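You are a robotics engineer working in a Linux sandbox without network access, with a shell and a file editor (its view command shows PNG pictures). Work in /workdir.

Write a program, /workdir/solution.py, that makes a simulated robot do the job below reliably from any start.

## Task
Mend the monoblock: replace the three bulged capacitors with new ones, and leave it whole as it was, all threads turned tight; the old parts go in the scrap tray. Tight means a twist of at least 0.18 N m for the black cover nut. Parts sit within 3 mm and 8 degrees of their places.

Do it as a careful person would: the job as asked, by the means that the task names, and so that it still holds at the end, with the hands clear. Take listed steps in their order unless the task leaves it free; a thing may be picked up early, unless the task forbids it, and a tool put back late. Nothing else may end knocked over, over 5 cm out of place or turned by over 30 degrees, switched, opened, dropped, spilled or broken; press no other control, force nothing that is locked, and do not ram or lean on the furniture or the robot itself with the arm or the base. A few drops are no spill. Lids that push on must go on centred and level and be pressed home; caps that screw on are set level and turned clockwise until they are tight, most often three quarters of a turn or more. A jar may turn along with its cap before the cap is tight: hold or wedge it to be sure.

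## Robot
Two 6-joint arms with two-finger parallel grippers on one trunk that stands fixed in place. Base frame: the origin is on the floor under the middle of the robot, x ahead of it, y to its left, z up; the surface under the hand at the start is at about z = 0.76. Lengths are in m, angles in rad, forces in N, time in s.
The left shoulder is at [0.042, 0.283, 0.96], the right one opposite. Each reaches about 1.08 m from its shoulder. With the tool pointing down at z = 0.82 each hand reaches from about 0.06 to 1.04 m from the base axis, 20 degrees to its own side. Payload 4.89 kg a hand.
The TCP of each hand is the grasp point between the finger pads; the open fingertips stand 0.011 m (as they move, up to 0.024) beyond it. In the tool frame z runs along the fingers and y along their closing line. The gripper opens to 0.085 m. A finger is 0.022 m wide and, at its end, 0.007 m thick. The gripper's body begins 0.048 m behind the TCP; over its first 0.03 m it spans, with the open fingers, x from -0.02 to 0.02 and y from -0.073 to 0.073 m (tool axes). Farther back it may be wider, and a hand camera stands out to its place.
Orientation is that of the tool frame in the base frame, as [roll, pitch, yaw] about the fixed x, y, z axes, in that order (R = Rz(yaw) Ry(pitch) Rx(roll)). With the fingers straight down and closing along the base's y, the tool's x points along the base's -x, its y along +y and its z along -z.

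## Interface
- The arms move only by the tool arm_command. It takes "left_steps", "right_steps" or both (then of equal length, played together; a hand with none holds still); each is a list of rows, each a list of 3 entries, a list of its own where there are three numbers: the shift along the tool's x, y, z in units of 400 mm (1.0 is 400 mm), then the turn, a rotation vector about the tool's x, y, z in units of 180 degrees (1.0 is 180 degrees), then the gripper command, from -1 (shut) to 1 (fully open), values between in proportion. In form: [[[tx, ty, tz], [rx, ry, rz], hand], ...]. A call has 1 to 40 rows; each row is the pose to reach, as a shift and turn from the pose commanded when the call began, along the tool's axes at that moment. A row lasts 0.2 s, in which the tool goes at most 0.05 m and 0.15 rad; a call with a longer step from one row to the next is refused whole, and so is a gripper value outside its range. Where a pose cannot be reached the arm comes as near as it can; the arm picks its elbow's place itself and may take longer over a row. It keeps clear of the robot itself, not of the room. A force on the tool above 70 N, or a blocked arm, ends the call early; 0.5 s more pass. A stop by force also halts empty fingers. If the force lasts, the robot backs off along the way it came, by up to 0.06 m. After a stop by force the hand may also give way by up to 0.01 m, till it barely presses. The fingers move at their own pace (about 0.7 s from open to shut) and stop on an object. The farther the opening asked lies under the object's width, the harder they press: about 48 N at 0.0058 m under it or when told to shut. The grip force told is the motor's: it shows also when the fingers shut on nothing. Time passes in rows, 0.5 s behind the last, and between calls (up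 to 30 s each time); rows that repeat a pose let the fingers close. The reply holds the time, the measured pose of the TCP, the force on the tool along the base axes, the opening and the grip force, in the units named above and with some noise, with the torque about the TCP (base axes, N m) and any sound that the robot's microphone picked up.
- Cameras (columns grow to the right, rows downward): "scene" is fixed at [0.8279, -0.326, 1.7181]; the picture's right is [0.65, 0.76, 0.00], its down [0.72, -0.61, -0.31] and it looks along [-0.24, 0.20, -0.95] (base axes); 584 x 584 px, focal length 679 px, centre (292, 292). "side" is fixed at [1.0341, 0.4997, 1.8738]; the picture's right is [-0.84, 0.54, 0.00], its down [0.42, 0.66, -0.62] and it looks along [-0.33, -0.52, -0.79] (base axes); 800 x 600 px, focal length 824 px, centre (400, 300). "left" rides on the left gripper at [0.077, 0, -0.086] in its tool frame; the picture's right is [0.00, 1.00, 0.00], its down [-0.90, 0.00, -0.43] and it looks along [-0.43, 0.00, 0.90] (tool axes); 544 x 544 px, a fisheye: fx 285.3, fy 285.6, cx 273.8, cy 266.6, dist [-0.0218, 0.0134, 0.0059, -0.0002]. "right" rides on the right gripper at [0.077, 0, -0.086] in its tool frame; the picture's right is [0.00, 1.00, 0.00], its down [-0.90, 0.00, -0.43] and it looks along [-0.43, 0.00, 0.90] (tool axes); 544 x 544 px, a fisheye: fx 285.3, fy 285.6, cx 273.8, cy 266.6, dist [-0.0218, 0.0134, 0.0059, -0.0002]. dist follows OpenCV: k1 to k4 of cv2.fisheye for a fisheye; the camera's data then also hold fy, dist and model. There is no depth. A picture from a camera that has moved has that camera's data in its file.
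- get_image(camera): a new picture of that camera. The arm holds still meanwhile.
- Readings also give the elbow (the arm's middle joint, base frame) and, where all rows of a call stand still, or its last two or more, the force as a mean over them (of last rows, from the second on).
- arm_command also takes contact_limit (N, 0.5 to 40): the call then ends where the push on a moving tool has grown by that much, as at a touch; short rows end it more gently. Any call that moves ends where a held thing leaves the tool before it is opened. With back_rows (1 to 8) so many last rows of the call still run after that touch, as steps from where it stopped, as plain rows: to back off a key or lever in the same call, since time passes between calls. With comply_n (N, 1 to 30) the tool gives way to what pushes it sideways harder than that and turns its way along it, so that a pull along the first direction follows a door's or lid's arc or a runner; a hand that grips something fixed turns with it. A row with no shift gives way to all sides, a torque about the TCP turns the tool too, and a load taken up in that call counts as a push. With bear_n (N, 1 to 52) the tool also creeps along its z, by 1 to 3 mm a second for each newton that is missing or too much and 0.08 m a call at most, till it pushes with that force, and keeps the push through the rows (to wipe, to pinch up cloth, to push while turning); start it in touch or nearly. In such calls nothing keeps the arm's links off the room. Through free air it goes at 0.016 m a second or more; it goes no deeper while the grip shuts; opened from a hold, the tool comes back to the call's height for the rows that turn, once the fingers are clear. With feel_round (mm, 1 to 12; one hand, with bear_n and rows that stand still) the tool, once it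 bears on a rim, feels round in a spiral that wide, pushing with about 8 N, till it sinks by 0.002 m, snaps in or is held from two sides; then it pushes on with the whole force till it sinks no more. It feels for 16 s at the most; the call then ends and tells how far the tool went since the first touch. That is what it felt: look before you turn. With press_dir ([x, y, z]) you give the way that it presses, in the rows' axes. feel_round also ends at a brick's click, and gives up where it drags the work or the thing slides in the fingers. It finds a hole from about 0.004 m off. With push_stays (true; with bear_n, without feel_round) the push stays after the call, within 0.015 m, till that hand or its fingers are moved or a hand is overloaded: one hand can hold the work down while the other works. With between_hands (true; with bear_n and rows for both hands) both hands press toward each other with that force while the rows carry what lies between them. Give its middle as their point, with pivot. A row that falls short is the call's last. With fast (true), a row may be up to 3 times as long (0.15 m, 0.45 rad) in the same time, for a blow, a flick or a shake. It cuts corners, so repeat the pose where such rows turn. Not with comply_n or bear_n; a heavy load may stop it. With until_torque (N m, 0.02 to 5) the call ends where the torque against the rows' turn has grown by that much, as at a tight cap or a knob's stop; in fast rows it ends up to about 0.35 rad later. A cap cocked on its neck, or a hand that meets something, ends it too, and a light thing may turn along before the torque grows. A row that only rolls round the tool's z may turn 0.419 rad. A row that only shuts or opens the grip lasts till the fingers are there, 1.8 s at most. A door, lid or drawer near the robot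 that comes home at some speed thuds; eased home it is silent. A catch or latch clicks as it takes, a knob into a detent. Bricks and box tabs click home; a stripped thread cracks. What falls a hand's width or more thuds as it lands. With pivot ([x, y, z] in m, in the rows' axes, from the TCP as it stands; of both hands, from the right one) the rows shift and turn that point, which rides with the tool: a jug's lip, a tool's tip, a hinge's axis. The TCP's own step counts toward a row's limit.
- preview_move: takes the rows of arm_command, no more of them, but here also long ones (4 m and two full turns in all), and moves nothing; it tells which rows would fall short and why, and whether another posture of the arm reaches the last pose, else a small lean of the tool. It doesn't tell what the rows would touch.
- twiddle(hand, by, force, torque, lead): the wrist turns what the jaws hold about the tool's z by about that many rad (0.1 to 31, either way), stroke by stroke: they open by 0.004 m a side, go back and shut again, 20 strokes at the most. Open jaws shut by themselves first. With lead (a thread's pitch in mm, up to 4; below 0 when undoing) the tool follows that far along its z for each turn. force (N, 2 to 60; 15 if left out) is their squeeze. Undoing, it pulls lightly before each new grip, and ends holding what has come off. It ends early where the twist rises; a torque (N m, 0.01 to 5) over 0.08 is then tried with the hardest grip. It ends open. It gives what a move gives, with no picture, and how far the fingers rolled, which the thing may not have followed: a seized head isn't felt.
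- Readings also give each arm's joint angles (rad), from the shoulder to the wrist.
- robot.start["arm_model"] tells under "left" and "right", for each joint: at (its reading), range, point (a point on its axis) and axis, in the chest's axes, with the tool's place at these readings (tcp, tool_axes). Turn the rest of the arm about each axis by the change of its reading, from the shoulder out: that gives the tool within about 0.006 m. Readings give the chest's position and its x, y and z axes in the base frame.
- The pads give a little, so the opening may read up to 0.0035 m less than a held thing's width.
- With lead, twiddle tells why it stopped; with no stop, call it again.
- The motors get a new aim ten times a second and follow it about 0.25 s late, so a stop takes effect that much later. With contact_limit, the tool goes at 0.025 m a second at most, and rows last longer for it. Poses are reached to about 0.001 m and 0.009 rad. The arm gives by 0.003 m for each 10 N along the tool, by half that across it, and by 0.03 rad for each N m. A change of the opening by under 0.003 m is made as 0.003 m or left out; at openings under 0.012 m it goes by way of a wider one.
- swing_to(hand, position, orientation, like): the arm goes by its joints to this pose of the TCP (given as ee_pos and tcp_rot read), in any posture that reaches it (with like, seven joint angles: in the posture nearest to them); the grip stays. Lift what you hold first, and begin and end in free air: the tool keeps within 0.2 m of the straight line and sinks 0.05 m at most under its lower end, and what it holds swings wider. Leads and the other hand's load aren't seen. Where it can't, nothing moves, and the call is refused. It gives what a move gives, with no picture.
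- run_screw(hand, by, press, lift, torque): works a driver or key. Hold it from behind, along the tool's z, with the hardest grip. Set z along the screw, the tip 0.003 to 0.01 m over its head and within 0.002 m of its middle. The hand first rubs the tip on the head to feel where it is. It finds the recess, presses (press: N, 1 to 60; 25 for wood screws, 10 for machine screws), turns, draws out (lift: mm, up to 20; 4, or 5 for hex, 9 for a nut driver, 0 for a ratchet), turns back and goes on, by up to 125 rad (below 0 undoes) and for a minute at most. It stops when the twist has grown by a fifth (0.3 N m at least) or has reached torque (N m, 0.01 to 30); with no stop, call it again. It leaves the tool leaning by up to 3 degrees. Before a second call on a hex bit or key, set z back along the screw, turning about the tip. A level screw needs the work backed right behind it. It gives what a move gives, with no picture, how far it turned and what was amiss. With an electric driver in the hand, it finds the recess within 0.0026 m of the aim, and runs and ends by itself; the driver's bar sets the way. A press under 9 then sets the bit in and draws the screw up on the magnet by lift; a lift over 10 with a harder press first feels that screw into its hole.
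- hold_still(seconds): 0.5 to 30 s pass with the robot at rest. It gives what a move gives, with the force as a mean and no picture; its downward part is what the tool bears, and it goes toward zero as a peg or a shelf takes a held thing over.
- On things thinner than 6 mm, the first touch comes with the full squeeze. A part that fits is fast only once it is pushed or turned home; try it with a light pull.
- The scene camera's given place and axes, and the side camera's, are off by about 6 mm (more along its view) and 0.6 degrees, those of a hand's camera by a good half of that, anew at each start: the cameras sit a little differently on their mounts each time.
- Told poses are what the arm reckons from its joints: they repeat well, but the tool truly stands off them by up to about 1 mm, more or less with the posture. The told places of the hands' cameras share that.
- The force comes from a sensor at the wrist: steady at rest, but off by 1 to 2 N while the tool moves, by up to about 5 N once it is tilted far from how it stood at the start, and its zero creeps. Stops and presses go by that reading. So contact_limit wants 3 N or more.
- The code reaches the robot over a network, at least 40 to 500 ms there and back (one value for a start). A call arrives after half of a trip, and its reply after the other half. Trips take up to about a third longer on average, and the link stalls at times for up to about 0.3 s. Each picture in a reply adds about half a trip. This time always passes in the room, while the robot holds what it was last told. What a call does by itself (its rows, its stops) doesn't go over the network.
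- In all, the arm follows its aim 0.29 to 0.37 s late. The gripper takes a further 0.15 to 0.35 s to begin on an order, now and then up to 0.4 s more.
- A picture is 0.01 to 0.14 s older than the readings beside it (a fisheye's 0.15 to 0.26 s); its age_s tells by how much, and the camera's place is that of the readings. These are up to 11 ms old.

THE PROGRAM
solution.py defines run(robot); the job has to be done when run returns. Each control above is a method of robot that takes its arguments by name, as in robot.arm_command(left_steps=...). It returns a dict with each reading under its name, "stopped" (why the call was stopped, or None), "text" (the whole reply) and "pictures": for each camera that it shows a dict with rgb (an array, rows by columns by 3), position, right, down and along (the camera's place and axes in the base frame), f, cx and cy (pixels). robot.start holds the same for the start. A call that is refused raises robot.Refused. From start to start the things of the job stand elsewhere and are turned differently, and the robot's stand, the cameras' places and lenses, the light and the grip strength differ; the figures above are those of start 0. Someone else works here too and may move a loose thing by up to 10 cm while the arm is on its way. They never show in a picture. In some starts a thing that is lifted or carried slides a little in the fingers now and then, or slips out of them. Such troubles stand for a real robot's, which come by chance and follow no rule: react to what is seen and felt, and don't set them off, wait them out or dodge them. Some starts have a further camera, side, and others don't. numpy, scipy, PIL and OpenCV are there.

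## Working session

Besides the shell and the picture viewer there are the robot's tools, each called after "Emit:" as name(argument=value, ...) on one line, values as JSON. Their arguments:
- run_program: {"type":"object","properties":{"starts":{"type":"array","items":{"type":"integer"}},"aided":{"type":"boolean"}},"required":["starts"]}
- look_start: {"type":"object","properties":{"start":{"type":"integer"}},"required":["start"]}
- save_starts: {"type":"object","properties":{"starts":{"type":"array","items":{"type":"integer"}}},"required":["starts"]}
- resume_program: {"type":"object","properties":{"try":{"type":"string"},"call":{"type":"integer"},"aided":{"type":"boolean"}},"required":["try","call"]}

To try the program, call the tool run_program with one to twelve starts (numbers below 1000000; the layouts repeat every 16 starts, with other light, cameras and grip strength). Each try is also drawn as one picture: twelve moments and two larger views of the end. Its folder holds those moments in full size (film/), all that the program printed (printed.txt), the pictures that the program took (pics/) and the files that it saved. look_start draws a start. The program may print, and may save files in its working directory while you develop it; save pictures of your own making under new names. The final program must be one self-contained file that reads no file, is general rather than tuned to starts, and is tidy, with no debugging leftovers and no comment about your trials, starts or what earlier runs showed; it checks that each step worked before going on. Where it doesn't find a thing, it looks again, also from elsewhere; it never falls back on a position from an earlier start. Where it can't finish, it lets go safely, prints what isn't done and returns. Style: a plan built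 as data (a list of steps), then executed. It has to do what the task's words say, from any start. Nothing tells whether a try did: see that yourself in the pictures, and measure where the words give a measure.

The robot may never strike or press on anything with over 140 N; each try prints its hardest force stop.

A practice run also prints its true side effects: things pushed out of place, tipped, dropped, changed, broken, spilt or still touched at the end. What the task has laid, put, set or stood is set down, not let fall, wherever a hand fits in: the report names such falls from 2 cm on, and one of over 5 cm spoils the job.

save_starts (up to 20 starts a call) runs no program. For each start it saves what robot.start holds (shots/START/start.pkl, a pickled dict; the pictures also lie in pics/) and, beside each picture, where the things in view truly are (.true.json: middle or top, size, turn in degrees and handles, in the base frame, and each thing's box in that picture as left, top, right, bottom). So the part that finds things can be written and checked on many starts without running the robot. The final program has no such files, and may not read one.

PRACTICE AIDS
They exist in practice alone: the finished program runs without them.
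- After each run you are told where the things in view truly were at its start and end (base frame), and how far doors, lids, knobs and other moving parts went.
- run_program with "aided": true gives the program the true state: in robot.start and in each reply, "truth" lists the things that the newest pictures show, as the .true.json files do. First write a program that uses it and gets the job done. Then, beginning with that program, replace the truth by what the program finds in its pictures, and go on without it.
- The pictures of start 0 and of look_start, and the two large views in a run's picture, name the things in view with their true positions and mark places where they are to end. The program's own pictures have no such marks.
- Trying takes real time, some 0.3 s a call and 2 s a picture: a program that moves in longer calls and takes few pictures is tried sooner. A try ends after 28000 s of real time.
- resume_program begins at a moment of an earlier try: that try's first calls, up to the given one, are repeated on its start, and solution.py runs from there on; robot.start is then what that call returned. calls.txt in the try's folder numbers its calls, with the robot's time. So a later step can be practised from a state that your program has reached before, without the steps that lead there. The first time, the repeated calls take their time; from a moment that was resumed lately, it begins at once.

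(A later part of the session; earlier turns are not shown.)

```bash
cd /workdir && cat dev/e_things.py
```

```text
# ---------------------------------------------------------------- things

def post(radius, top, x=0.0, y=0.0):
    return radius, radius, top, x, y, radius


def walls(half_x, half_y, top, thick):
    return ([(thick / 2, half_y, top, side * (half_x - thick / 2)) for side in (-1, 1)]
            + [(half_x, thick / 2, top, 0.0, side * (half_y - thick / 2)) for side in (-1, 1)])


STUDS, PEGS, SOCKETS, ROW = (-0.083, 0.083), (-0.068, 0.068), (0.042, 0.0, -0.042), 0.022
CIRCUIT, LID, STUD_TOP, FOAM_TOP = 0.022, 0.076, 0.083, 0.013


class Thing:
    """A thing that stands flat; its frame is at its foot. The first of its looks is what it is sought by."""

    name, looks, shape = "", [], []
    width = grip_height = clear_height = 0.0
    least_match, play = GOOD_MATCH, 0.003

    def __init__(self, seat=None):
        self.frame, self.seat, self.mounted = None, seat, seat is not None
        self.fallen, self.misses = False, 0

    def solids(self):
        return [block(self.frame, *solid) for solid in self.shape]

    def balls(self):
        half_x, half_y, top = self.shape[0][:3]
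        size = half_x - 0.002 if self.looks[0].radius else (half_x - 0.002, half_y - 0.002)
        rim = Prism("", size, 0, count=max(12, int((half_x + half_y) / 0.003))).points
        return np.vstack([np.c_[rim + UP * z, np.full(len(rim), 0.002)] for z in np.linspace(0.002, top, int(top / 0.02) + 2)])

    def middle(self):
        return carry(self.frame, UP * self.looks[0].high)

    def held_looks(self):
        return self.looks

    def drop(self, frame):
        self.frame, self.mounted, self.fallen = flat_pose(*frame[:3, 3], yaw_of(frame)), False, True

    def refit(self, views, frame, width=0.006, askew=False):
        return fit(views, self.looks, frame, (0.01, 0.01, 0.012, 0.3, 0.3, 0.1) if askew else (0.01, 0.01, 0.001, 0, 0, 0.1), width)

    def search(self, views, room, centre, reach, count=4):
        """Where the pictures show such a thing: frames and matches. What has fallen may lie askew on anything."""
        board = room.bench + BOARD_HEIGHT
        levels = set() if self.mounted else {room.bench, board, room.floor(centre, [self])}
        levels |= set() if self.seat is None else {board + self.seat[2, 3]}
        found = [self.refit(views, seed, 0.01) for level in levels
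                 for seed in candidates(views, self.looks[0], level, centre, reach, count)]
        for level in board + np.arange(0, 0.09, 0.015) if self.fallen else ():
            for seed in candidates(views, self.looks[0], level, centre, reach, count):
                frame, match = self.refit(views, self.refit(views, seed, 0.012, True)[0], 0.005, True)
                if frame[2, 2] > 0.998:
                    frame, match = self.refit(views, flat_pose(*frame[:3, 3], yaw_of(frame)), 0.003)
                found.append((frame, 0.85 * match * (room.bench - 0.002 < frame[2, 3] < board + 0.1 and frame[2, 2] > 0.8)))
        return found

    def find(self, views, room, centre=None, reach=0.13, outside=()):
        """Updates its frame from the pictures; tells whether they show it, outside the things named."""
        known = self.frame
        found = self.search(views, room, known[:3, 3] if centre is None else centre, reach)
        if known is not None:
            frame, match = self.refit(views, known)
            found.append((frame, 1.15 * match))
        rivals = [solid for other in room.things if other is not self and other.frame is not None
                  and (other in outside or other.looks[0].colour == self.looks[0].colour) for solid in other.solids()[:1]]
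        found = [(frame, match) for frame, match in found
                 if match > self.least_match and all(outline_distance(rival, frame[:3, 3]) > 0.002 for rival in rivals)]
        if found:
            self.frame = self.steadied(max(found, key=lambda one: one[1])[0], known)
        return bool(found)

    def steadied(self, frame, known):
        """The frame turned by halves to the way the thing was known to face."""
        facing = 0.0 if known is None else yaw_of(known)
        return frame @ flat_pose(0, 0, 0, np.pi * (abs(wrap(yaw_of(frame) - facing)) > QUARTER))

    def span(self, grasp):
        return self.width

    def grasp(self, yaw, tilt):
        """A tool pose in its frame that takes it from above."""
        return backed(pose(UP * (self.grip_height + 0.006 * abs(tilt)), fingers_down(yaw, tilt)), tip_depth(self.width))

    def grasps(self):
        """The ways to take it, and what each costs."""
        ways = grid((QUARTER, -QUARTER), (0, 0.1, -0.1, 0.2, -0.2))
        return np.array([self.grasp(yaw, tilt) for yaw, tilt in ways]), 3 * np.abs(ways[:, 1])


class Board(Thing):
    name = "job board"
    looks = [Prism("teal", (0.115, 0.37), 0, BOARD_HEIGHT, count=160)]
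    shape = [(0.115, 0.37, BOARD_HEIGHT)]


class Foam(Thing):
    name = "foam strip"

    def __init__(self, half_length):
        super().__init__()
        self.looks = [Prism("pink", (0.015, half_length), 0, FOAM_TOP), Prism("pink", (0.0015, half_length), FOAM_TOP, hole=True)]
        self.shape = [(0.015, half_length, FOAM_TOP)]
        self.slots = grid([0], np.linspace(0.018 - half_length, half_length - 0.018, int(half_length / 0.01)), [FOAM_TOP])

    def berths(self):
        """Frames of a capacitor that stands with its pins in the slot."""
        return self.frame @ spread([Cap.upright(QUARTER), Cap.upright(-QUARTER)], self.slots)


class Tray(Thing):
    name = "scrap tray"
    looks = [Prism("yellow", (0.0745, 0.0475), 0, 0.025, count=80)]
    shape = [(0.075, 0.0475, 0.004)] + walls(0.075, 0.0475, 0.025, 0.004)
    floor = grid(np.arange(-0.066, 0.067, 0.002), np.arange(-0.038, 0.039, 0.002), [0.004])
    filled = 0

    def contents(self, views):
        """The points of its floor, 2 mm apart, that something lies on."""
        points = carry(self.frame, self.floor + UP * Cap.RADIUS)
        seen = np.array([view.sample(view.usable, points) for view in views]) > 0
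        yellow = np.array([view.sample(shade(view, "yellow"), points) for view in views]) * seen
        return self.floor[seen.any(0) & (yellow.max(0) < 0.55 * np.percentile(yellow.max(0), 60))]


class Chassis(Thing):
    name = "chassis"
    looks = ([Prism("green", (0.06, 0.095), 0.03, count=80, sides=(0, 2)), Prism("black", (0.06, 0.1), 0.03, count=100, sides=(1, 3))]
             + [Prism("green", 0.017, CIRCUIT + 0.0006, x=ROW, y=y, hole=True, count=14) for y in SOCKETS])
    shape = ([(0.065, 0.1, CIRCUIT), (0.065, 0.108, 0.018), (0.0135, 0.046, 0.038, -0.038, -0.042), (0.0135, 0.026, 0.026, -0.039, 0.045)]
             + walls(0.065, 0.1, 0.03, 0.004) + [post(0.0045, STUD_TOP, y=y) for y in STUDS] + [post(0.004, 0.062, ROW, y) for y in PEGS])

    def socket(self, views, y):
        """A capacitor's seat in an empty socket, with x toward the socket's white half."""
        ways = heading(np.arange(36) * np.pi / 18)
        points = carry(self.frame, np.vstack([ways * r for r in (0.009, 0.012, 0.015)]) + (ROW, y, CIRCUIT))
        green = np.max([view.sample(shade(view, "green"), points) * view.sample(view.usable, points) for view in views], 0)
        mark = -np.clip(green, 0, 0.6).reshape(3, -1).mean(0) @ ways / len(ways)
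        if np.linalg.norm(mark) < 0.06:
            raise Trouble("the white mark of a socket is not to be seen")
        return cap_frame((ROW, y, CIRCUIT + Cap.HALF), -UP, heading(bearing(mark) - wrap(bearing(mark), QUARTER)))

    def rests(self, y):
        """Tool poses in which shut fingers bear on the bare strip beside a socket, and the lever that each gives."""
        ways = grid((-0.002, -0.011, -0.02), np.arange(-0.048, 0.09, 0.012), np.arange(12) * np.pi / 6, (-0.35, -0.5, -0.65, 0.45, 0.65))
        edges = grid((-1, 1), (-1, 1)) * (0.065, 0.1)
        levers = ((0.4 * np.abs(edges) + np.abs(ways[:, None, :2] - edges)) / np.abs(edges - (ROW, y))).min((1, 2))
        tools = [pose((x, y, CIRCUIT), fingers_down(yaw, tilt)) @ pose((0.011 * np.sign(tilt), 0, -tip_depth(0))) for x, y, yaw, tilt in ways]
        return self.frame @ np.array(tools)[levers > 0.72], levers[levers > 0.72]


class Cover(Thing):
    name = "cover"
    looks = [Prism("red", (0.065, 0.1), 0, 0.046, count=80)]
    shape = [(0.065, 0.1, 0.046), (0.006, 0.04, 0.066)] + [(0.013, 0.095, 0.051, x) for x in (-0.051, 0.051)]
    width, grip_height, clear_height = 0.012, 0.051, 0.053


class Bar(Thing):
    name = "hold-down bar"
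    looks = [Prism("white", (0.009, 0.076), 0, 0.005, count=80)] + [Prism("white", 0.003, 0.005, y=y, hole=True, count=20) for y in PEGS]
    shape = [(0.009, 0.076, 0.005), (0.004, 0.035, 0.017)]
    width, grip_height, clear_height = 0.008, 0.0072, 0.008

    def refit(self, views, frame, width=0.006, askew=False):
        """The note and the chassis's sides are as white as the bar, but have no holes."""
        frame, match = super().refit(views, frame, width, askew)
        rings, holes = heading(np.arange(12) * np.pi / 6) * vec(0.0012, 0.0025, 0.0047, 0.006)[:, None, None], np.zeros(2)
        for view in views:
            points = carry(frame, (rings + grid([0], PEGS, [0.005])[:, None, None]).reshape(-1, 3))
            inner, outer = np.percentile(view.sample(shade(view, "white"), points).reshape(2, 2, -1), 12, axis=2).T
            holes = np.maximum(holes, (outer - inner) * view.sample(view.usable, points).reshape(2, -1).all(1))
        return frame, match * (1.0 if self.mounted else np.clip(holes / 0.2, 0, 1).mean())

    def search(self, views, room, centre, reach, count=4):
        """It is also sought by its two holes."""
        found, level = super().search(views, room, centre, reach, count), room.bench + BOARD_HEIGHT
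        chart, ring = Chart(centre, reach + PEGS[1], 0.001), np.abs(np.hypot(*np.indices((13, 13)) - 6) - 5.3) < 1
        plane = chart.plane(level + 0.005)
        flats = [view.sample(shade(view, "white"), plane) * view.sample(view.usable, plane) for view in views]
        score = np.max([cv2.erode(flat, ring.astype(np.uint8)) - cv2.blur(flat, (4, 4)) for flat in flats], 0)
        holes = chart.place(np.argwhere((score == ndimage.maximum_filter(score, 7)) & (score > 0.3)), level)
        return found + [self.refit(views, flat_pose(*(a + b) / 2, bearing(a - b) + QUARTER), 0.002) for a, b in combinations(holes, 2)
                        if not self.mounted and abs(np.linalg.norm(a - b) - np.ptp(PEGS)) < 0.003]

    def grasps(self):
        ways = grid((QUARTER, -QUARTER), np.arange(-4, 5) / 10, (0, 0.02, -0.02))
        return np.array([shifted(self.grasp(yaw, tilt), (0, y, 0)) for yaw, tilt, y in ways]), np.abs(ways) @ (0, 3, 30)


class Nut(Thing):
    name = "cover nut"
    looks = [Prism("black", 0.012, 0.0048, 0.014)]
    shape = [post(0.012, 0.014)]
    width, grip_height, clear_height = 0.024, 0.004, 0.007
    least_match = 0.6

    def grasps(self, tilts=np.arange(-4, 5) * 0.15):
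        ways = grid(np.arange(24) * np.pi / 12, tilts)
        return np.array([self.grasp(yaw, tilt) for yaw, tilt in ways]), np.abs(ways[:, 1])


def cap_frame(place, pins, across=-UP):
    """A capacitor's frame: z along its pins, x as near as can be to across."""
    y = np.cross(pins, across)
    y = unit(y if np.linalg.norm(y) > 0.1 else np.cross(pins, [1, 0, 0]))
    return pose(place, np.stack([np.cross(y, pins), y, pins], 1))


def cap_grasp(azimuth, lean, side, along, depth):
    """A tool pose in a capacitor's frame that closes across it; at lean 0 the fingers point the way of the pins."""
    out = heading(azimuth)
    z, x = UP * np.cos(lean) + out * np.sin(lean), side * (out * np.cos(lean) - UP * np.sin(lean))
    return pose(UP * along + z * (depth - tip_depth(Cap.width)), np.stack([x, np.cross(z, x), z], 1))


class Cap(Thing):
    """A capacitor. Its frame is in the middle of its can, with z along the pins and x toward the stripe."""

    RADIUS, HALF, PINS = 0.0125, 0.015, 0.007
    width, clear_height = 2 * RADIUS, PINS
    play = 0.006

    def __init__(self, colour, seat=None):
        super().__init__(seat)
        self.name, self.least_match = ("new capacitor", GOOD_MATCH) if colour == "blue" else ("bulged capacitor", 0.45)
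        self.looks = [Prism(colour, self.RADIUS, -self.HALF, self.HALF, count=32)]
        self.face = Prism(colour, 0.0085, -self.HALF, hole=True, count=24)
        self.tries = 0

    @classmethod
    def upright(cls, yaw):
        """Its frame where the can stands on the origin."""
        return cap_frame(UP * cls.HALF, -UP, heading(yaw))

    @classmethod
    def resting(cls, yaw, hold):
        """Its frame on the origin, with the hand that holds it above: on its side, or on its pins if held by the top."""
        if hold[2, 2] > 0.75:
            return shifted(cls.upright(yaw + QUARTER), UP * cls.PINS)
        return cap_frame(UP * cls.RADIUS, heading(yaw)) @ flat_pose(0, 0, 0, -bearing(hold[2, :3]))

    @property
    def standing(self):
        return self.frame[2, 2] < -0.9

    def solids(self):
        upright = abs(self.frame[2, 2])
        flat = np.sqrt(max(0.0, 1 - upright ** 2))
        frame = flat_pose(*self.frame[:3, 3], float(bearing(self.frame[:3, 2])))
        top = self.HALF * upright + self.RADIUS * flat + self.PINS * max(0.0, self.frame[2, 2])
        return [block(frame, self.HALF * flat + self.RADIUS * upright, self.RADIUS, top, rounding=self.RADIUS * upright)]

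    def balls(self):
        rim = heading(np.arange(10) * np.pi / 5) * (self.RADIUS - 0.003)
        points = np.vstack([rim + UP * z for z in (-0.012, 0, 0.012)] + [UP * (self.HALF + self.PINS - 0.003)])
        return np.c_[points, np.full(len(points), 0.003)]

    def middle(self):
        return self.frame[:3, 3]

    def held_looks(self):
        return self.looks + [self.face]

    def drop(self, frame):
        self.frame, self.mounted = frame, False

    def refit(self, views, frame, width=0.006):
        return fit(views, self.looks, frame, (0.005, 0.005, 0.005, 0.3, 0.3, 0), width)

    def search(self, views, room, centre, reach, count=3):
        blob, found, tried = Prism(self.looks[0].colour, 0.0135, 0), [], []
        for seed in [s for rise in (0.016, 0.036) for s in candidates(views, blob, room.bench + rise, centre, reach, count)]:
            near = [view for view in views if room.in_sight(view, seed[:3, 3])]
            near = sorted(near, key=lambda view: np.linalg.norm(view.eye - seed[:3, 3]))[:5]
            place = fit(near, self.looks, seed, (0.01, 0.01, 0.015, 0, 0, 0), 0.012)[0][:3, 3]
            if len(near) > 1 and 0 < place[2] - room.bench < 0.08 and all(np.linalg.norm(place - p) > 0.008 for p in tried):
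                tried.append(place)
                ways = [UP] + list(heading(np.arange(4) * np.pi / 4))
                found.append(max((self.refit(near, cap_frame(place, way)) for way in ways), key=lambda one: one[1]))
        found.sort(key=lambda one: -one[1])
        return [one for k, one in enumerate(found) if all(apart(one[0], better) > 0.018 for better, _ in found[:k])]

    def steadied(self, frame, known):
        return frame

    def side_grasps(self, leans, sides, alongs, depths):
        """Ways to take it across the can, from no flatter than the gripper allows, and what each costs."""
        ways = grid(np.arange(24) * np.pi / 12, leans, sides, alongs, depths)
        grasps = np.array([cap_grasp(*way) for way in ways])
        tools = self.frame @ grasps
        cant, steep = np.abs(tools[:, 2, 1]), -tools[:, 2, 2]
        costs = 1.5 * cant + 0.3 * (1 - steep) + 15 * np.abs(ways[:, 3] - alongs[0]) + 250 * np.abs(ways[:, 4] - depths[0])
        good = (cant < 0.52) & (steep > 0.6)
        return grasps[good], costs[good]

    def top_grasps(self):
        return self.side_grasps((0, 0.06, 0.12, 0.2), (1, -1), (0.007,), (0,))

    def slanted_grasps(self):
        """Ways to take it so that it can be stood on its pins."""
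        return self.side_grasps((0.91, 0.82), (1,), (0, -0.002), (0.005, 0.004))

    def end_grasps(self):
        """Ways to take it by its two ends, above the pins."""
        ways = grid(np.arange(-4, 5) * 0.13, (1, -1), (0, 0.005, -0.005), (0, 0.1, -0.1))
        frames = [pose(axes=np.stack([side * np.cross(UP, heading(turn)), side * UP, heading(turn)], 1))
                  @ pose((offset, 0, -0.0068), spin([cant, 0, 0])) @ pose(-UP * tip_depth(2 * self.HALF)) for turn, side, offset, cant in ways]
        return np.array(frames), 0.7 + np.abs(ways) @ (1, 0, 40, 5)

    def grasps(self):
        """Ways to take it so that it can be laid on its side."""
        grasps, costs = self.side_grasps(QUARTER + np.arange(-4, 5) * 0.2, (1, -1), (0, 0.005, -0.005), (0.006, 0.0035, 0.0015))
        if abs(self.frame[2, 2]) > 0.3:
            return grasps, costs
        return tuple(np.concatenate(both) for both in zip((grasps, costs), self.end_grasps()))

    def span(self, grasp):
        return 2 * self.HALF if abs(grasp[2, 1]) > 0.7 else self.width

    def read_ends(self, views, room):
        """Points its frame along the pins: the other end has a bare metal disc. Levels it where it lies or stands."""
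        place, pins = self.frame[:3, 3], self.frame[:3, 2]
        views = [view for view in views if room.in_sight(view, place)]
        if abs(pins[2]) < 0.2 or abs(pins[2]) > 0.99:
            pins = unit(pins * [1, 1, 0]) if abs(pins[2]) < 0.2 else UP
            slack = (0.002, 0.002, 0.002, 0, 0, 0.1 * (pins[2] == 0))
            self.frame = fit(views, self.looks, cap_frame(place, pins), slack, 0.002, np.eye(3))[0]
        ring, evidence = heading(np.arange(24) * np.pi / 12), 0.0
        for view in views:
            eye = carry(inverse(self.frame), view.eye)
            end = UP * np.sign(eye[2]) * self.HALF
            points, square = carry(self.frame, np.vstack([ring * 0.0107, ring * 0.005]) + end), abs(unit(eye - end)[2])
            if square > 0.25 and view.sample(view.usable, points).all():
                outer, inner = np.median(view.sample(shade(view, self.looks[0].colour), points).reshape(2, -1), 1)
                evidence -= np.sign(eye[2]) * square * np.clip(outer, 0, 1) * (0.6 - inner / max(outer, 0.1))
        self.frame = cap_frame(self.frame[:3, 3], self.frame[:3, 2] * (1 if evidence >= 0 else -1))

    def read_stripe(self, views, frame):
        """The frame turned so that its x points at the white mark on the top, or None if that doesn't show."""
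        angles = np.radians(np.arange(360))
        points = carry(frame, np.vstack([heading(angles) * r for r in (0.0098, 0.0105, 0.0112)]) - UP * self.HALF)
        total, weight = np.zeros(360), np.zeros(360)
        for view in views:
            square = -unit(carry(inverse(frame), view.eye))[2]
            blue = view.sample(shade(view, "blue"), points).reshape(3, -1).mean(0)
            if square > 0.3 and np.median(blue) > 0.25:
                seen = square * view.sample(view.usable, points).reshape(3, -1).min(0)
                total, weight = total + seen * np.clip(1 - blue / np.median(blue), -0.2, 1), weight + seen
        pale, offset = total / (weight + 0.05), np.abs(wrap(angles))
        kernel = (offset < 0.45) / np.mean(offset < 0.45) - ((offset > 0.6) & (offset < 1.0)) / np.mean((offset > 0.6) & (offset < 1.0))
        score = np.array([pale @ np.roll(kernel, k) for k in range(360)]) / 360
        if score.max() < 0.4:
            return None
        offset = wrap(angles - angles[np.argmax(score)])
        mark = np.clip(2 * pale - 0.5, 0, 1) * (np.abs(offset) < 0.8)
        return frame @ flat_pose(0, 0, 0, angles[np.argmax(score)] + mark @ offset / mark.sum())
```

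```bash
cd /workdir && cat dev/f_skills.py dev/h_run.py dev/dbg.py
```

```text
# ---------------------------------------------------------------- handling

class Worker:
    """Both arms at the bench: going, looking, picking up and setting down."""

    def __init__(self, robot, things):
        self.link = Link(robot)
        self.hands = self.right, self.left = Hand(self.link, "right"), Hand(self.link, "left")
        self.room = Room(0.76, things)
        self.dice = np.random.default_rng(0)

    def other(self, hand):
        return self.left if hand is self.right else self.right

    def nearest(self, point):
        return min(self.hands, key=lambda hand: np.linalg.norm(point - hand.chain.base))

    def park(self, hand):
        place = pose((0.5, np.sign(hand.chain.base[1]) * 0.45, self.room.bench + 0.29), fingers_down())
        if apart(hand.aim, place) > 0.02:
            self.go(hand, place, alone=False)

    def go(self, hand, goal, alone=True):
        other = self.other(hand)
        if alone:
            self.park(other)
        if np.linalg.norm(hand.aim[:3, 3] - hand.now[:3, 3]) > 0.002 and abs(hand.push) < 3:
            hand.aim = pose(hand.now[:3, 3], hand.aim[:3, :3])
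        if stopped := hand.play(route(self.room, hand, goal, arm_balls(other, other.now, other.width))):
            raise Trouble(f"the {hand.side} arm was stopped on its way: {stopped}")

    # ---- looking

    def circle(self, hand, point, rise):
        """Pictures of a point from three sides."""
        if not hand.held:
            hand.opening = 0.085
        above = pose(point + UP * rise, fingers_down(hand.facing(point)))
        for _ in range(30):
            above = hand.chain.within_reach(above, 0.006)
            tools = [swivelled(above, above[:3, 3], turn) for turn in np.linspace(-2, 2, 11)]
            if self.room.clearance(tools, hand.balls()).min() > 0.012:
                break
            above = shifted(above, UP * 0.008)
        if abs(wrap(yaw_of(hand.aim) - yaw_of(tools[0]))) > abs(wrap(yaw_of(hand.aim) - yaw_of(tools[-1]))):
            tools.reverse()
        self.go(hand, tools[0])
        views = [hand.look()]
        for part in (tools[1:6], tools[6:]):
            hand.play(part + part[-1:])
            views.append(hand.look())
        for view in views if hand.held else []:
            view.hide_load(hand.load_balls())
        return views

    def locate(self, hand, thing, spot=None, rise=0.05, outside=()):
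        """Finds a thing from close by, above a spot of it; from higher up if it is not where it was."""
        higher = 0.0
        for _ in range(6):
            known = thing.frame
            views = self.circle(hand, thing.middle() if spot is None else carry(known, spot), rise + higher)
            if not thing.find(views, self.room, reach=0.13 + higher, outside=outside):
                higher += 0.07
            elif higher or apart(known, thing.frame) > 0.02:
                higher = 0.0
            else:
                return views
            if higher > 0.15:
                break
        raise Trouble(f"the {thing.name} is not to be seen")

    def sight(self, thing, view):
        """The thing's frame as one picture shows it; None if it is not where it is known to be."""
        frame, match = fit([view], thing.looks, thing.frame, (0.005, 0.005, 0.0001, 0, 0, 0.05), 0.006, np.eye(3))
        return frame if match > 0.6 * GOOD_MATCH and apart(frame, thing.frame) < thing.play else None

    def check_hold(self, hand):
        """Measures how the held thing sits in the fingers. Returns the picture."""
        view, slack = hand.look(), (0.003, 0.0002, 0.0015, 0.003, 0.04, 0.003)
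        frame, match = fit([view], hand.held.held_looks(), view.tool @ hand.hold, slack, 0.006, view.tool[:3, :3])
        if match > GOOD_MATCH:
            hand.hold = inverse(view.tool) @ frame
        return view

    # ---- picking up

    def choose(self, hands, thing, grasps, costs, sequel=None, least=0.0005):
        """The cheapest clear way to take a thing, for which the sequel finds a way on: hand, grasp, opening."""
        options = []
        spans = np.array([thing.span(grasp) for grasp in grasps])
        for rank, hand in enumerate(hands):
            for span in np.unique(spans):
                for play, cost in ((0.013, 0.0), (0.005, 0.25)):
                    k = np.flatnonzero(spans == span)
                    tools = thing.frame @ grasps[k]
                    gaps = self.room.leeway(hand, tools, span + play, [thing], thing.clear_height + 0.016)
                    prices = (costs[k] + cost + 0.5 * rank + 120 * np.maximum(0.004 - gaps, 0)
                              + 0.03 * np.abs(hand.chain.joints(tools)[0][:, 5]) + (0.1 + 0.5 * thing.misses) * self.dice.random(len(k)))
                    options += [(price, hand, grasps[i], span + play) for price, i, gap in zip(prices, k, gaps) if gap > least]
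        for _, hand, grasp, opening in sorted(options, key=lambda option: option[0])[:60]:
            if sequel is None or sequel(hand, grasp):
                return hand, grasp, opening
        return None

    def hover(self, hand, thing, grasp, opening):
        """Goes before a thing and makes sure that it is still there."""
        hand.opening = opening
        self.go(hand, backed(thing.frame @ grasp, HOVER))
        view = hand.look()
        if all(self.sight(part, view) is None for part in self.room.things if part is thing or part.mounted and thing.mounted):
            raise Trouble(f"the {thing.name} is no longer where it was")

    def take_hold(self, hand, thing, grasp):
        """From hovering: goes in, gently, and shuts the fingers on the thing."""
        target, span = thing.frame @ grasp, thing.span(grasp)
        tips = UP * tip_depth(span)
        thing.misses += 1
        hand.settle(backed(target, HOVER), tips, 0.0012)
        blocked = hand.shift(target[:3, 2] * (HOVER - 0.022), 0.01, contact_limit=5)
        if not blocked:
            hand.settle(backed(target, 0.022), tips, 0.0006)
            blocked = hand.feel(target[:3, 2] * 0.022, 0.003)
        if blocked:
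            if (target[:3, 3] - hand.now[:3, 3]) @ target[:3, 2] > 0.0025:
                raise Trouble(f"something is in the fingers' way to the {thing.name}")
            hand.shift(UP * 0.001)
        hand.unladen = hand.push
        if not hand.pinch(span):
            raise Trouble(f"the fingers did not close on the {thing.name}")
        hand.hold, thing.misses = inverse(grasp), 0
        hand.hold[[0, 2], 3] = (inverse(hand.now) @ thing.frame)[[0, 2], 3]

    def lift(self, hand, thing, by, limit=15, step=0.004):
        """Lifts what the fingers grip; lets it back if it does not come free."""
        start, was = hand.aim, (thing.frame, thing.mounted)
        hand.held, hand.held_width, thing.frame, thing.mounted = thing, hand.width, None, False
        stopped = hand.shift(UP * by, step, contact_limit=limit)
        if stopped and not hand.heard("pop") or hand.push < hand.unladen - 8:
            hand.held, (thing.frame, thing.mounted) = None, was
            hand.slide(start, step, contact_limit=limit)
            raise Trouble(f"the {thing.name} does not come free")

    def pick(self, thing, hand, grasp, opening):
        self.hover(hand, thing, grasp, opening)
        self.take_hold(hand, thing, grasp)
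        self.lift(hand, thing, thing.clear_height + 0.012)

    # ---- setting down

    def berths(self, hand, hold, opening, frames, costs, sequel=None):
        """Those of the frames at which the hand can set down a thing that it holds so, the cheapest first."""
        joints, spare = hand.chain.joints(frames @ inverse(hold))
        order = np.argsort(costs + 0.02 * np.abs(joints[:, 5] - hand.chain.joints(hand.aim)[0][5]))
        frames = frames[order[spare[order] > 0.004]]
        for batch in np.array_split(frames[:2000], min(len(frames) // 100 + 1, 20)):
            gaps = self.room.leeway(hand, pose(UP * 0.004) @ batch @ inverse(hold), opening)
            yield from (frame for frame in batch[gaps > 0.004] if sequel is None or sequel(frame))

    def bring(self, hand, frame, above):
        """Carries the held thing to above a frame. Returns a picture of what is around it."""
        self.go(hand, hand.chain.within_reach(shifted(frame @ inverse(hand.hold), UP * above), 0.002))
        view = self.check_hold(hand)
        view.hide_load(hand.load_balls())
        return view

    def lower(self, hand, frame, clear=0.0):
        """Lowers the held thing to a frame till it bears. Returns how far above the frame that was."""
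        near = shifted(frame @ inverse(hand.hold), UP * (clear + 0.005))
        hand.slide(shifted(near, (hand.aim[:3, 3] - near[:3, 3]) * [0, 0, 1]))
        hand.unladen = hand.push
        if not hand.slide(near, 0.005, contact_limit=5) and hand.push < hand.unladen + 3:
            hand.settle(near, hand.hold[:3, 3])
            hand.feel(-UP * (clear + 0.013), 0.0015, 3.0)
        return hand.load_above(frame)

    def release(self, hand, frame):
        """Opens the fingers and draws them back."""
        thing, hand.held = hand.held, None
        thing.frame, thing.fallen = frame, False
        hand.relax()
        hand.grip(hand.width + 0.012)
        hand.slide(hand.chain.within_reach(backed(hand.aim, HOVER), 0.002), 0.014)

    def set_down(self, hand, frames, costs, sequel=None, base=None, clear=0.0):
        """Sets the held thing down at one of the frames, which may lie on a base. Tells whether one would do."""
        tried, heights = [], []
        for frame in self.berths(hand, hand.hold, hand.width + 0.016, frames, costs, sequel):
            if len(tried) < 4 and all(apart(frame, other) > 0.015 for other in tried):
                tried.append(frame)
                view = self.bring(hand, frame, clear + 0.02)
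                if base and (seen := self.sight(base, view)) is not None:
                    frame = seen @ inverse(base.frame) @ frame
                elif base:
                    known = base.frame
                    self.locate(hand, base)
                    if apart(known, base.frame) > 0.002:
                        raise Trouble(f"the {base.name} is no longer where it was")
                    self.bring(hand, frame, clear + 0.02)
                heights.append(self.lower(hand, frame, clear))
                level_ground = not clear and len(heights) > 1 and np.ptp(heights[-2:]) < 0.0015 and heights[-1] > -0.007
                if abs(heights[-1]) < (0.003 if clear else 0.004) or level_ground:
                    self.release(hand, frame)
                    return True
                hand.shift(UP * 0.015)
        return False


def plan(job):
    """The job as a list of steps: what each does, and the call that does it."""
    return [
        ("find the monoblock", job.glance),
        ("look the bench over", job.survey),
        *[("unscrew a cover nut", job.unscrew, nut) for nut in job.nuts],
        ("lift off the cover", job.take_off, job.cover),
        ("lift off the hold-down bar", job.take_off, job.bar),
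        *[("pull a bulged capacitor and scrap it", job.scrap, cap) for cap in job.bulged],
        *[("fit a new capacitor", job.fit_new, y) for y in SOCKETS],
        ("put the hold-down bar back", job.put_back, job.bar),
        ("put the cover back", job.put_back, job.cover),
        *[("screw a cover nut tight", job.screw_on, nut) for nut in job.nuts[::-1]],
        ("take the hands clear", job.withdraw),
    ]


def attempt(name, action, *things):
    """Tells whether the action worked, and prints why if it did not."""
    try:
        action(*things)
        return True
    except Trouble as trouble:
        print(f"{name}: {trouble}")
        return False


def carry_out(job, name, action, *things):
    """Tries a step a few times, letting go in between. Tells whether it worked."""
    for _ in range(6):
        if attempt(name, action, *things):
            return True
        if not any(attempt("let go", job.let_go) for _ in range(3)):
            attempt("let go", job.set_down_anywhere)
    return False


def run(robot):
    job = Job(robot)
    steps = plan(job)
    while steps and carry_out(job, *steps[0]):
        steps.pop(0)
    if steps:
        attempt("take the hands clear", job.withdraw)
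        print("Not done:", "; ".join(name for name, *_ in steps))
    else:
        print("The monoblock is mended.")


import pickle, time, traceback, builtins, io, copyreg
np.set_printoptions(precision=4, suppress=True, linewidth=200)
LOG = open('log.txt', 'w', buffering=1)
def log(*a, **k): builtins.print(*a, file=LOG, **k)
def print(*a): log('!!', *a); builtins.print(*a)
_call = Link.call
TRUTH = [[]]
COUNT = [0]
T0 = time.time()
def _logged(self, name, **a):
    r = _call(self, name, **a)
    COUNT[0] += 1
    if COUNT[0] > 1450: raise RuntimeError('too long')
    if r.get('truth'): TRUTH[0] = r['truth']
    if name == 'get_image':
        d = dict(r); d['read'] = {k: v for k, v in self.last.items() if k not in ('pictures', 'truth', 'arm_model')}
        d['pictures'] = {c: dict(p, rgb=None) for c, p in r['pictures'].items()}
        d['jpg'] = cv2.imencode('.png', np.asarray(r['pictures'][a['camera']]['rgb']))[1]
        job = JOB[0]
        if job:
            d['mount'] = {h.side: h.mount for h in job.hands}
            d['frames'] = [(t.name, t.frame) for t in job.room.things]
            d['hold'] = {h.side: (h.held.name, h.hold) for h in job.hands if h.held}
        pickle.dump(d, open('v%04d.pkl' % COUNT[0], 'wb'))
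        log('   [%d] pic %s' % (COUNT[0], a['camera']))
    else:
        s = a.get('hand') or ('left' if 'left_steps' in a else 'right')
        extra = [l[:170] for l in r['text'].split('\n') if not l.startswith(('stops so far', 'left_', 'right_', 't:', 'chest', 'right joints', 'left joints'))]
        opt = {k: v for k, v in a.items() if not k.endswith('steps') and k not in ('hand', 'press_dir')}
        log('   [%d] %.1f %s n%d' % (COUNT[0], r['t'], s[0].upper(), len(a.get(s + '_steps', []))), *['%.4f' % x for x in r[s + '_ee_pos']], 'y%.3f' % wrap(r[s + '_tcp_rot'][2] + np.pi), 'F', *r[s + '_force'], 'Tz', r[s + '_ft_torque'][2],
            'w', r[s + '_grip_width'], r[s + '_grip_force'], opt or '', extra or '')
    return r
Link.call = _logged
JOB = [None]
def show(x):
    if isinstance(x, np.ndarray) and x.shape == (4, 4): return '<%.4f %.4f %.4f y%.1f z%s>' % (*x[:3, 3], np.degrees(yaw_of(x)), x[:3, 2].round(2))
    if isinstance(x, Thing): return x.name + (show(x.frame) if x.frame is not None else '')
    if isinstance(x, Hand): return x.side
    if isinstance(x, View): return 'view'
    if isinstance(x, (list, tuple)): return '(' + ' '.join(show(y) for y in x[:4]) + ')'
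    if isinstance(x, (float, np.floating)): return '%.4f' % x
    if isinstance(x, np.ndarray): return str(x) if x.size < 5 else 'arr%d' % len(x)
    return 'fn' if callable(x) else str(x)
def traced(cls, *names):
    for n in names:
        if hasattr(cls, n):
            def make(f, n=n):
                def g(self, *a, **k):
                    t0 = time.process_time()
                    r = f(self, *a, **k)
                    log('  ', n, *[show(x) for x in a if not isinstance(x, (list, View))][:3], '->', show(r) if n != 'locate' else '', ('cpu %.1f' % (time.process_time() - t0)) if n == 'choose' else 'm%.2f' % LAST[0] if n == 'sight' else '')
                    return r
                return g
            setattr(cls, n, make(getattr(cls, n)))
traced(Worker, 'locate', 'choose', 'lower', 'sight', 'set_down')
traced(Job, 'nut_work', 'examine', 'stand', 'tighten')
traced(Hand, 'holds_fast')
traced(Cap, 'read_stripe')
traced(Chassis, 'socket')
traced(Tray, 'contents')
_fit = fit
LAST = [0]
def fit(*a, **k):
    r = _fit(*a, **k); LAST[0] = r[1]; return r
_ch = Worker.check_hold
def _ch2(self, hand):
    old = hand.hold.copy(); r = _ch(self, hand)
    log('   hold', hand.held.name, 'match %.2f' % LAST[0], 'shift', ((hand.hold - old)[:3, 3] * 1000).round(2), 'turn', np.degrees(turn_between(old, hand.hold)).round(2)); return r
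Worker.check_hold = _ch2
class _P(pickle.Pickler):
    def persistent_id(self, o):
        if isinstance(o, Link): return 'link'
        if isinstance(o, type) and globals().get(o.__name__) is o: return o.__name__
        if isinstance(o, Prism): return None
_carry_out = carry_out
STEP = [0]
def carry_out(job, name, *a):
    JOB[0] = job
    log('== step', STEP[0], name, 'call', COUNT[0], 'wall %d' % (time.time() - T0))
    for v in job.views: v.layers = {}
    views = job.views
    job.views = []
    for v in views:
        w = View.__new__(View); w.__dict__ = dict(v.__dict__, rgb=cv2.imencode('.png', v.rgb.astype(np.uint8))[1]); job.views.append(w)
    with open('state%02d.pkl' % STEP[0], 'wb') as f: _P(f).dump((COUNT[0], job))
    job.views = views
    STEP[0] += 1
    if STEP[0] > STOP: return False
    try: return _carry_out(job, name, *a)
    except Exception:
        log(traceback.format_exc()); builtins.print(traceback.format_exc()[-600:]); return False
def restore(data, link):
    class U(pickle.Unpickler):
        def persistent_load(self, i): return link if i == 'link' else globals()[i]
    n, job = U(io.BytesIO(data)).load()
    for v in job.views: v.rgb = cv2.imdecode(v.rgb, 1).astype(np.float32)
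    return n, job
RESUME, STOP = None, 99
DROP = 0
_lift = Worker.lift
FUSE = [None]; DICE = [None]; DROPS = {}
def _lift2(self, hand, thing, *a, **k):
    if DICE[0] is None: DICE[0] = np.random.default_rng(int(abs(hand.link.robot.start['left_joint angles'][1]) * 1e4) + int(thing.frame[0, 3] * 1e5))
    FUSE[0] = int(DICE[0].integers(8, 24)) + max(0, 0 if thing.name != 'cover' else int(DICE[0].integers(0, 14))) if DICE[0].random() < DROP * 0.5 ** DROPS.get(thing.name, 0) else None
    return _lift(self, hand, thing, *a, **k)
Worker.lift = _lift2
_release = Worker.release
def _release2(self, *a):
    FUSE[0] = None
    return _release(self, *a)
Worker.release = _release2
def _dropping(self, name, **a):
    key = 'left_steps' if 'left_steps' in a else 'right_steps'
    hand = JOB[0] and getattr(JOB[0], key[:-6])
    if name == 'arm_command' and FUSE[0] is not None and hand.held:
        rows = a[key]
        if FUSE[0] >= len(rows) or 'bear_n' in a or a.get('contact_limit') == 40: FUSE[0] = max(FUSE[0] - len(rows), 0)
        else:
            k, FUSE[0] = FUSE[0], None; DROPS[hand.held.name] = DROPS.get(hand.held.name, 0) + 1
            wide = (hand.held_width + 0.012) / 0.085 * 2 - 1
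            rows = rows[:k] + [[r[0], r[1], wide] for r in rows[k:k + 3]]
            _logged(self, name, **{key: rows})
            r = _logged(self, name, **{key: [[[0, 0, 0], [0, 0, 0], -1]]})
            log('!! DROPPED', hand.held.name, show(hand.now @ hand.hold)); r['stopped'] = 'dropped'
            return r
    return _logged(self, name, **a)
Link.call = _dropping
def run(robot):
    if robot.start['t'] > 0:
        import glob
        best = []
        for f in [f for pattern in RESUME for f in glob.glob('/workdir/runs/' + pattern)]:
            n, job = restore(open(f, 'rb').read(), Link(robot))
            t = float([l for l in open(f[:-11] + 'calls.txt') if l.startswith('%d ' % n)][0].split()[1])
            best.append((sum(np.linalg.norm(h.aim[:3, 3] - h.now[:3, 3]) for h in job.hands) + 0.001 * abs(t - robot.start['t']), f, n, job))
        off, f, COUNT[0], job = min(best, key=lambda b: b[0]); STEP[0] = int(f[-6:-4]); print('resumed', f[13:], '%.4f' % off)
    else: job = Job(robot)
    steps = plan(job)[STEP[0]:]
    while steps and carry_out(job, *steps[0]): steps.pop(0)
    print('LEFT', len(steps), 't', job.link.last['t'])
```

```bash
cd /workdir && sed -n 1,290p dev/g_job.py
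```

```text
# ---------------------------------------------------------------- the job

SURVEY = [(-0.14, 0.27, 0.27, 0.0, 0.0), (-0.19, 0.13, 0.22, 0.1, -0.5), (-0.12, 0.03, 0.27, 0.8, 0.1),
          (-0.03, 0.27, 0.22, 1.4, -0.45), (0.0, 0.12, 0.29, 1.7, 0.45), (0.11, 0.04, 0.26, 2.8, 0.5),
          (0.10, 0.24, 0.25, 2.7, 0.1), (-0.02, 0.42, 0.25, 2.0, -0.1)]
LEAD = 0.001 / (2 * np.pi)
TIGHT = 0.27


class Job(Worker):
    def __init__(self, robot):
        self.board, self.tray, self.foams = Board(), Tray(), [Foam(0.065), Foam(0.03)]
        self.chassis, self.cover, self.bar = Chassis(pose()), Cover(pose(UP * 0.03)), Bar(pose((ROW, 0, 0.054)))
        self.nuts = [Nut(pose((0, y, LID))) for y in STUDS]
        self.bulged = [Cap("brown", shifted(Cap.upright(QUARTER), (ROW, y, CIRCUIT))) for y in SOCKETS]
        self.spares, self.views = [], []
        super().__init__(robot, [self.board, self.tray, self.chassis, self.cover, self.bar] + self.foams + self.nuts + self.bulged)

    @property
    def loose(self):
        return [cap for cap in self.spares if not cap.mounted and cap.frame is not None]

    @property
    def fitter(self):
        """The hand that works on the capacitors."""
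        return self.nearest(self.foams[0].middle())

    # ---- finding things

    def follow(self, body):
        """Puts all that is mounted where this part of the monoblock says."""
        base = body.frame @ inverse(body.seat)
        for thing in self.room.things:
            if thing.mounted:
                thing.frame = base @ thing.seat

    def find_monoblock(self, hand, spot, rise=0.05):
        """Finds it from above a spot of the chassis."""
        body = self.cover if self.cover.mounted else self.chassis
        views = self.locate(hand, body, carry(inverse(body.seat), spot), rise)
        self.follow(body)
        return views

    def glance(self):
        """A first, rough place of the monoblock, from the fixed cameras."""
        names = [name for name in ("scene", "side") if name in self.link.robot.start["pictures"]]
        views = [View(self.link.call("get_image", camera=name)["pictures"][name]) for name in names]
        views += [hand.look() for hand in self.hands]
        seeds = candidates(views, self.cover.looks[0], self.room.bench + 0.042, (0.75, 0), (0.3, 0.45), 1)
        if not seeds:
            self.withdraw()
            raise Trouble("the monoblock is not to be seen")
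        self.cover.frame = self.cover.steadied(seeds[0], None)
        self.follow(self.cover)

    def survey(self):
        """Pictures from all round with both hands: they calibrate the cameras and show where everything is."""
        room, sets, middle = self.room, [], self.chassis.frame @ pose(self.dice.normal(0, 0.005, 3))
        for hand in (self.left, self.right):
            side, views = np.sign(hand.chain.base[1]), []
            hand.opening = 0.085
            for x, y, z, yaw, tilt in SURVEY:
                axes = fingers_down(-side * yaw, tilt)
                tool = pose(carry(middle, (x, side * y, z)) - axes @ hand.camera[:3, 3], axes)
                self.go(hand, hand.chain.within_reach(tool, 0.01))
                views.append(hand.look())
            sets.append((hand, views, *calibrate(views, room.bench + 0.005)))
        room.bench, self.views = np.mean([level for *_, level in sets]), []
        for hand, views, mount, level in sets:
            hand.mount = shifted(mount, unit(np.mean([view.told[2, :3] for view in views], 0)) * (room.bench - level))
            for view in views:
                view.frame = view.told @ hand.mount
            self.views += views
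        middle = self.chassis.frame[:3, 3] * [1, 1, 0] + UP * room.bench
        wanted = [(self.cover, 0.042, 0.15), (self.board, 0, 0.2)] + [(thing, 0, (0.25, 0.5)) for thing in [self.tray] + self.foams]
        for thing in room.things:
            thing.frame = None
        for thing, height, reach in wanted:
            if not thing.find(self.views, room, middle + UP * height, reach):
                self.glance()
                raise Trouble(f"the {thing.name} is not to be seen")
        self.follow(self.cover)
        self.note_spares(self.views)
        if len(self.loose) < len(SOCKETS):
            self.hunt()

    def hunt(self):
        """Looks for the new capacitors from close by."""
        views = []
        for place in carry(self.board.frame, grid((0.15, -0.03), (0.24, 0.08, -0.08, -0.24), [0.03])):
            views += self.circle(self.nearest(place), place, 0.12)
        self.note_spares(views)

    def note_spares(self, views):
        """Lists the loose new capacitors anew, and maps the clutter around them."""
        room, fitted = self.room, [cap for cap in self.spares if cap.mounted]
        room.things[:] = [thing for thing in room.things if thing not in self.spares]
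        self.spares = fitted[:]
        for frame, match in Cap("blue").search(views, room, self.board.frame[:3, 3] + [0.06, 0, 0], (0.22, 0.5), 12):
            if match > GOOD_MATCH and len(self.spares) < len(SOCKETS) and all(apart(frame, cap.frame) > 0.015 for cap in fitted):
                self.spares.append(Cap("blue"))
                self.spares[-1].frame = frame
                self.spares[-1].read_ends(views, room)
        room.things += self.spares
        room.map(self.views, self.board, self.loose)

    # ---- the cover, the bar and other loose parts

    def crowding(self, frames, rim, wish):
        """What it costs that a thing with that rim, at each of the frames, lies near the work."""
        costs = 0.3 * (frames[:, 2, 3] < self.room.bench + BOARD_HEIGHT / 2)
        for other in self.loose + self.foams + [self.chassis, self.tray]:
            gap = outline_distance(other.solids()[0], carry(frames, rim)).min(1)
            costs += 4 * np.maximum(wish * (0.4 if other in (self.chassis, self.tray) else 1) - gap, 0)
        return costs

    def put_aside(self, hand, taker=None, handy=None):
        """Sets the held part down on bare ground, out of the way; where it is handy for the taker if one is named."""
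        thing, now = hand.held, hand.now @ hand.hold
        rim, home = thing.balls()[:, :3], now[:3, 3].copy()
        turns = np.arange(4) * QUARTER if thing in self.nuts else yaw_of(now) + vec(0, QUARTER, -QUARTER)
        frames = self.room.free_spots(rim, thing.looks[0].colour, turns, 0.012)
        if thing is not self.cover:
            home[:2] = self.board.frame[0, 3] - 0.085, home[1] + 0.3 * (home[1] - self.chassis.frame[1, 3])
        costs = np.linalg.norm(frames[:, :3, 3] - home, axis=1) + self.crowding(frames, rim[::3], 0.16 if thing is self.cover else 0.06)
        if taker:
            costs += 10 * np.maximum(np.linalg.norm((frames[:, :3, 3] - taker.chain.base)[:, :2], axis=1) - 0.87, 0)
        if not self.set_down(hand, frames, costs, handy):
            raise Trouble(f"there is no free place for the {thing.name}")
        if self.sight(thing, hand.look()) is None:
            self.locate(hand, thing)

    def lies_clear(self, thing):
        """Whether a part lies flat on the board or the bench, off the monoblock."""
        gap = outline_distance(self.chassis.solids()[0], carry(thing.frame, thing.balls()[:, :3])).min()
        return gap > 0 and thing.frame[2, 2] > 0.995 and thing.frame[2, 3] < self.room.bench + BOARD_HEIGHT + 0.004

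    def grab(self, hands, thing):
        """Picks a part up in whatever way there is. Returns the hand."""
        if not (way := self.choose(hands, thing, *thing.grasps()) or self.choose(hands, thing, *thing.grasps(), least=-0.003)):
            raise Trouble(f"the {thing.name} lies where the hands cannot take it")
        self.pick(thing, *way)
        return way[0]

    def clear_away(self, thing):
        """Finds a loose part, and moves it to bare ground unless it lies there."""
        self.locate(self.nearest(thing.middle()), thing, rise=0.06)
        if not self.lies_clear(thing):
            self.put_aside(self.grab([self.other(self.fitter), self.fitter], thing))

    def fetch(self, hands, thing, grasps, costs, sequel=lambda hand, grasp: True):
        """Picks a loose part up in one of these ways, after moving it to a handier place if need be. Returns the hand."""
        def handy(frame):
            gaps = self.room.leeway(hands[0], frame @ grasps, thing.width + 0.013, lift=thing.clear_height + 0.02)
            return any(sequel(hands[0], grasp) for grasp in grasps[gaps > 0.004])

        for _ in range(3):
            self.locate(hands[0] if hands[0].reaches(thing.middle()) else self.nearest(thing.middle()), thing)
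            if self.lies_clear(thing) and (way := self.choose(hands, thing, grasps, costs, sequel)):
                self.pick(thing, *way)
                return way[0]
            self.put_aside(self.grab([hands[0], self.other(hands[0])], thing), hands[0], handy)
        raise Trouble(f"the {thing.name} cannot be gripped the right way")

    def hands_for(self, thing, frame):
        """Both hands, the one first that can best work with a part at a frame."""
        grasps, costs = thing.grasps()
        for limit in np.unique(costs):
            for hand in (self.other(self.fitter), self.fitter):
                if (hand.chain.joints(pose(UP * (thing.clear_height + 0.03)) @ frame @ grasps[costs <= limit])[1] > 0.004).any():
                    return hand, self.other(hand)
        raise Trouble(f"the {thing.name} is out of reach")

    def take_off(self, thing):
        """Lifts the cover or the bar off the monoblock."""
        if not thing.mounted:
            return self.clear_away(thing)
        views = self.find_monoblock(self.hands_for(thing, thing.frame)[0], carry(thing.seat, UP * thing.looks[0].high), 0.06)
        if thing is self.bar:
            if not self.bar.find(views, self.room, reach=0.06):
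                raise Trouble("the hold-down bar is not to be seen")
            if carry(inverse(self.chassis.frame), self.bar.middle())[0] < 0:
                self.turn_about()
        self.put_aside(self.grab(self.hands_for(thing, thing.frame), thing))

    def turn_about(self):
        """The sockets have turned out to be on the chassis's other side."""
        half_turn = flat_pose(0, 0, 0, np.pi)
        self.chassis.frame = self.chassis.frame @ half_turn
        for thing in [self.cover] + self.nuts:
            thing.seat = half_turn @ thing.seat
        self.follow(self.chassis)

    def bring_to_seat(self, hand, above):
        """Carries the held part to above its seat, following the monoblock if that has moved. Returns the seat's frame."""
        thing = hand.held
        view = self.bring(hand, self.chassis.frame @ thing.seat, above)
        if thing is not self.cover and self.sight(self.chassis, view) is None:
            self.find_monoblock(hand, thing.seat[:3, 3], 0.08)
            self.bring(hand, self.chassis.frame @ thing.seat, above)
        return self.chassis.frame @ thing.seat

    def put_back(self, thing):
        """Sets the bar on its pegs or the cover on its studs."""
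        def reaches_seat(hand, grasp):
            return self.room.leeway(hand, self.chassis.frame @ thing.seat @ grasp, thing.width + 0.012, [thing], above)[0] > 0

        if thing.fallen:
            self.clear_away(thing)
        above, spot = thing.clear_height + 0.016, thing.seat[:3, 3] * [1, 1, 0] + UP * CIRCUIT
        self.find_monoblock(self.hands_for(thing, self.chassis.frame @ thing.seat)[0], spot, 0.1)
        hand = self.fetch(self.hands_for(thing, self.chassis.frame @ thing.seat), thing, *thing.grasps(), reaches_seat)
        for attempt in range(3):
            seat = self.bring_to_seat(hand, above)
            if 0.003 < self.lower(hand, seat, thing.clear_height) < above and attempt:
                hand.feel_round(10, 4)
            if abs(hand.load_above(seat)) < 0.003:
                self.release(hand, seat)
                thing.mounted = True
                return
            hand.shift(UP * (above - hand.load_above(seat)))
        raise Trouble(f"the {thing.name} does not go down into its place")

    # ---- nuts

    def nut_work(self, nut):
        """Who turns a nut on its stud, how far the tool leans for that, and half the angle of a stroke."""
        frame = self.chassis.frame @ nut.seat
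        near = self.nearest(frame[:3, 3])
        for tilt, half in ((0.0, 2.8), (-0.1, 1.0), (-0.2, 1.0)):
            for hand in (near, self.other(near)):
                tools = [self.nut_pose(hand, nut, frame, tilt, turn) for turn in np.linspace(-half, half, 15)]
                if (self.room.leeway(hand, tools, 0.034, [nut, self.cover, self.chassis]) > 0).all():
                    return hand, tilt, half
        raise Trouble("a cover nut is out of reach")

    def nut_pose(self, hand, nut, frame, tilt, turn):
        return flat_pose(*frame[:3, 3]) @ nut.grasp(hand.facing(frame[:3, 3]) + turn, tilt)

    def backed_off(self, nut):
        return nut.frame[2, 3] - (self.chassis.frame @ nut.seat)[2, 3]

    def wind(self, hand, nut, angle, lead=LEAD, rest=0, **options):
        """Turns the tool about the nut's axis, following the thread. Returns why it stopped early, or None."""
        start, before = hand.aim, hand.now
        upright = start[2, 2] < -0.9995
        centre = carry(start, (0, 0, 0) if upright else hand.hold[:3, 3])
        turns = vec(np.linspace(0, angle, int(abs(angle) / (0.4 if upright else 0.14)) + 2)[1:], [angle] * rest)
        stopped = hand.play([shifted(swivelled(start, centre, turn), UP * lead * turn) for turn in turns], **options)
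        if nut.frame is not None:
            nut.frame = shifted(nut.frame, UP * lead * (angle + wrap(yaw_of(hand.now) - yaw_of(before) - angle)))
        return stopped

    def regrip(self, hand, nut, angle):
        """Turns the open fingers round the nut and grips again. Returns the twist that they read while free."""
        hand.grip(nut.width + 0.009)
        free = hand.twist
        self.wind(hand, nut, angle, 0.0)
        free, hand.unladen = (free + hand.twist) / 2, hand.push
        if not hand.pinch(nut.width):
            raise Trouble("the fingers have lost the cover nut")
        return free

    def grip_nut(self, nut, sense):
        """Takes hold of a nut on its stud, at the start of a stroke in that sense."""
        hand, tilt, half = self.nut_work(nut)
        views = self.find_monoblock(hand, carry(nut.seat, UP * 0.014), 0.04)
        frame, match = fit(views, nut.looks, nut.frame, (0.003, 0.003, 0.004, 0, 0, 0))
        if match < GOOD_MATCH:
            nut.mounted = False
            raise Trouble("a cover nut is not on its stud")
        nut.frame = frame
        grasp = inverse(frame) @ self.nut_pose(hand, nut, frame, tilt, -sense * half)
        self.hover(hand, nut, grasp, nut.width + 0.011)
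        self.take_hold(hand, nut, grasp)
        return hand, half

    def unscrew(self, nut):
        if nut.mounted:
            hand, half = self.grip_nut(nut, 1)
            for _ in range(int(80 / (2 * half))):
                if self.wind(hand, nut, 2 * half):
                    raise Trouble("a cover nut does not turn")
                if self.backed_off(nut) > 0.0025 and not hand.holds_fast():
                    self.lift(hand, nut, 0.012)
                    return self.put_aside(hand)
                self.regrip(hand, nut, -2 * half)
            raise Trouble("a cover nut does not come off")
```

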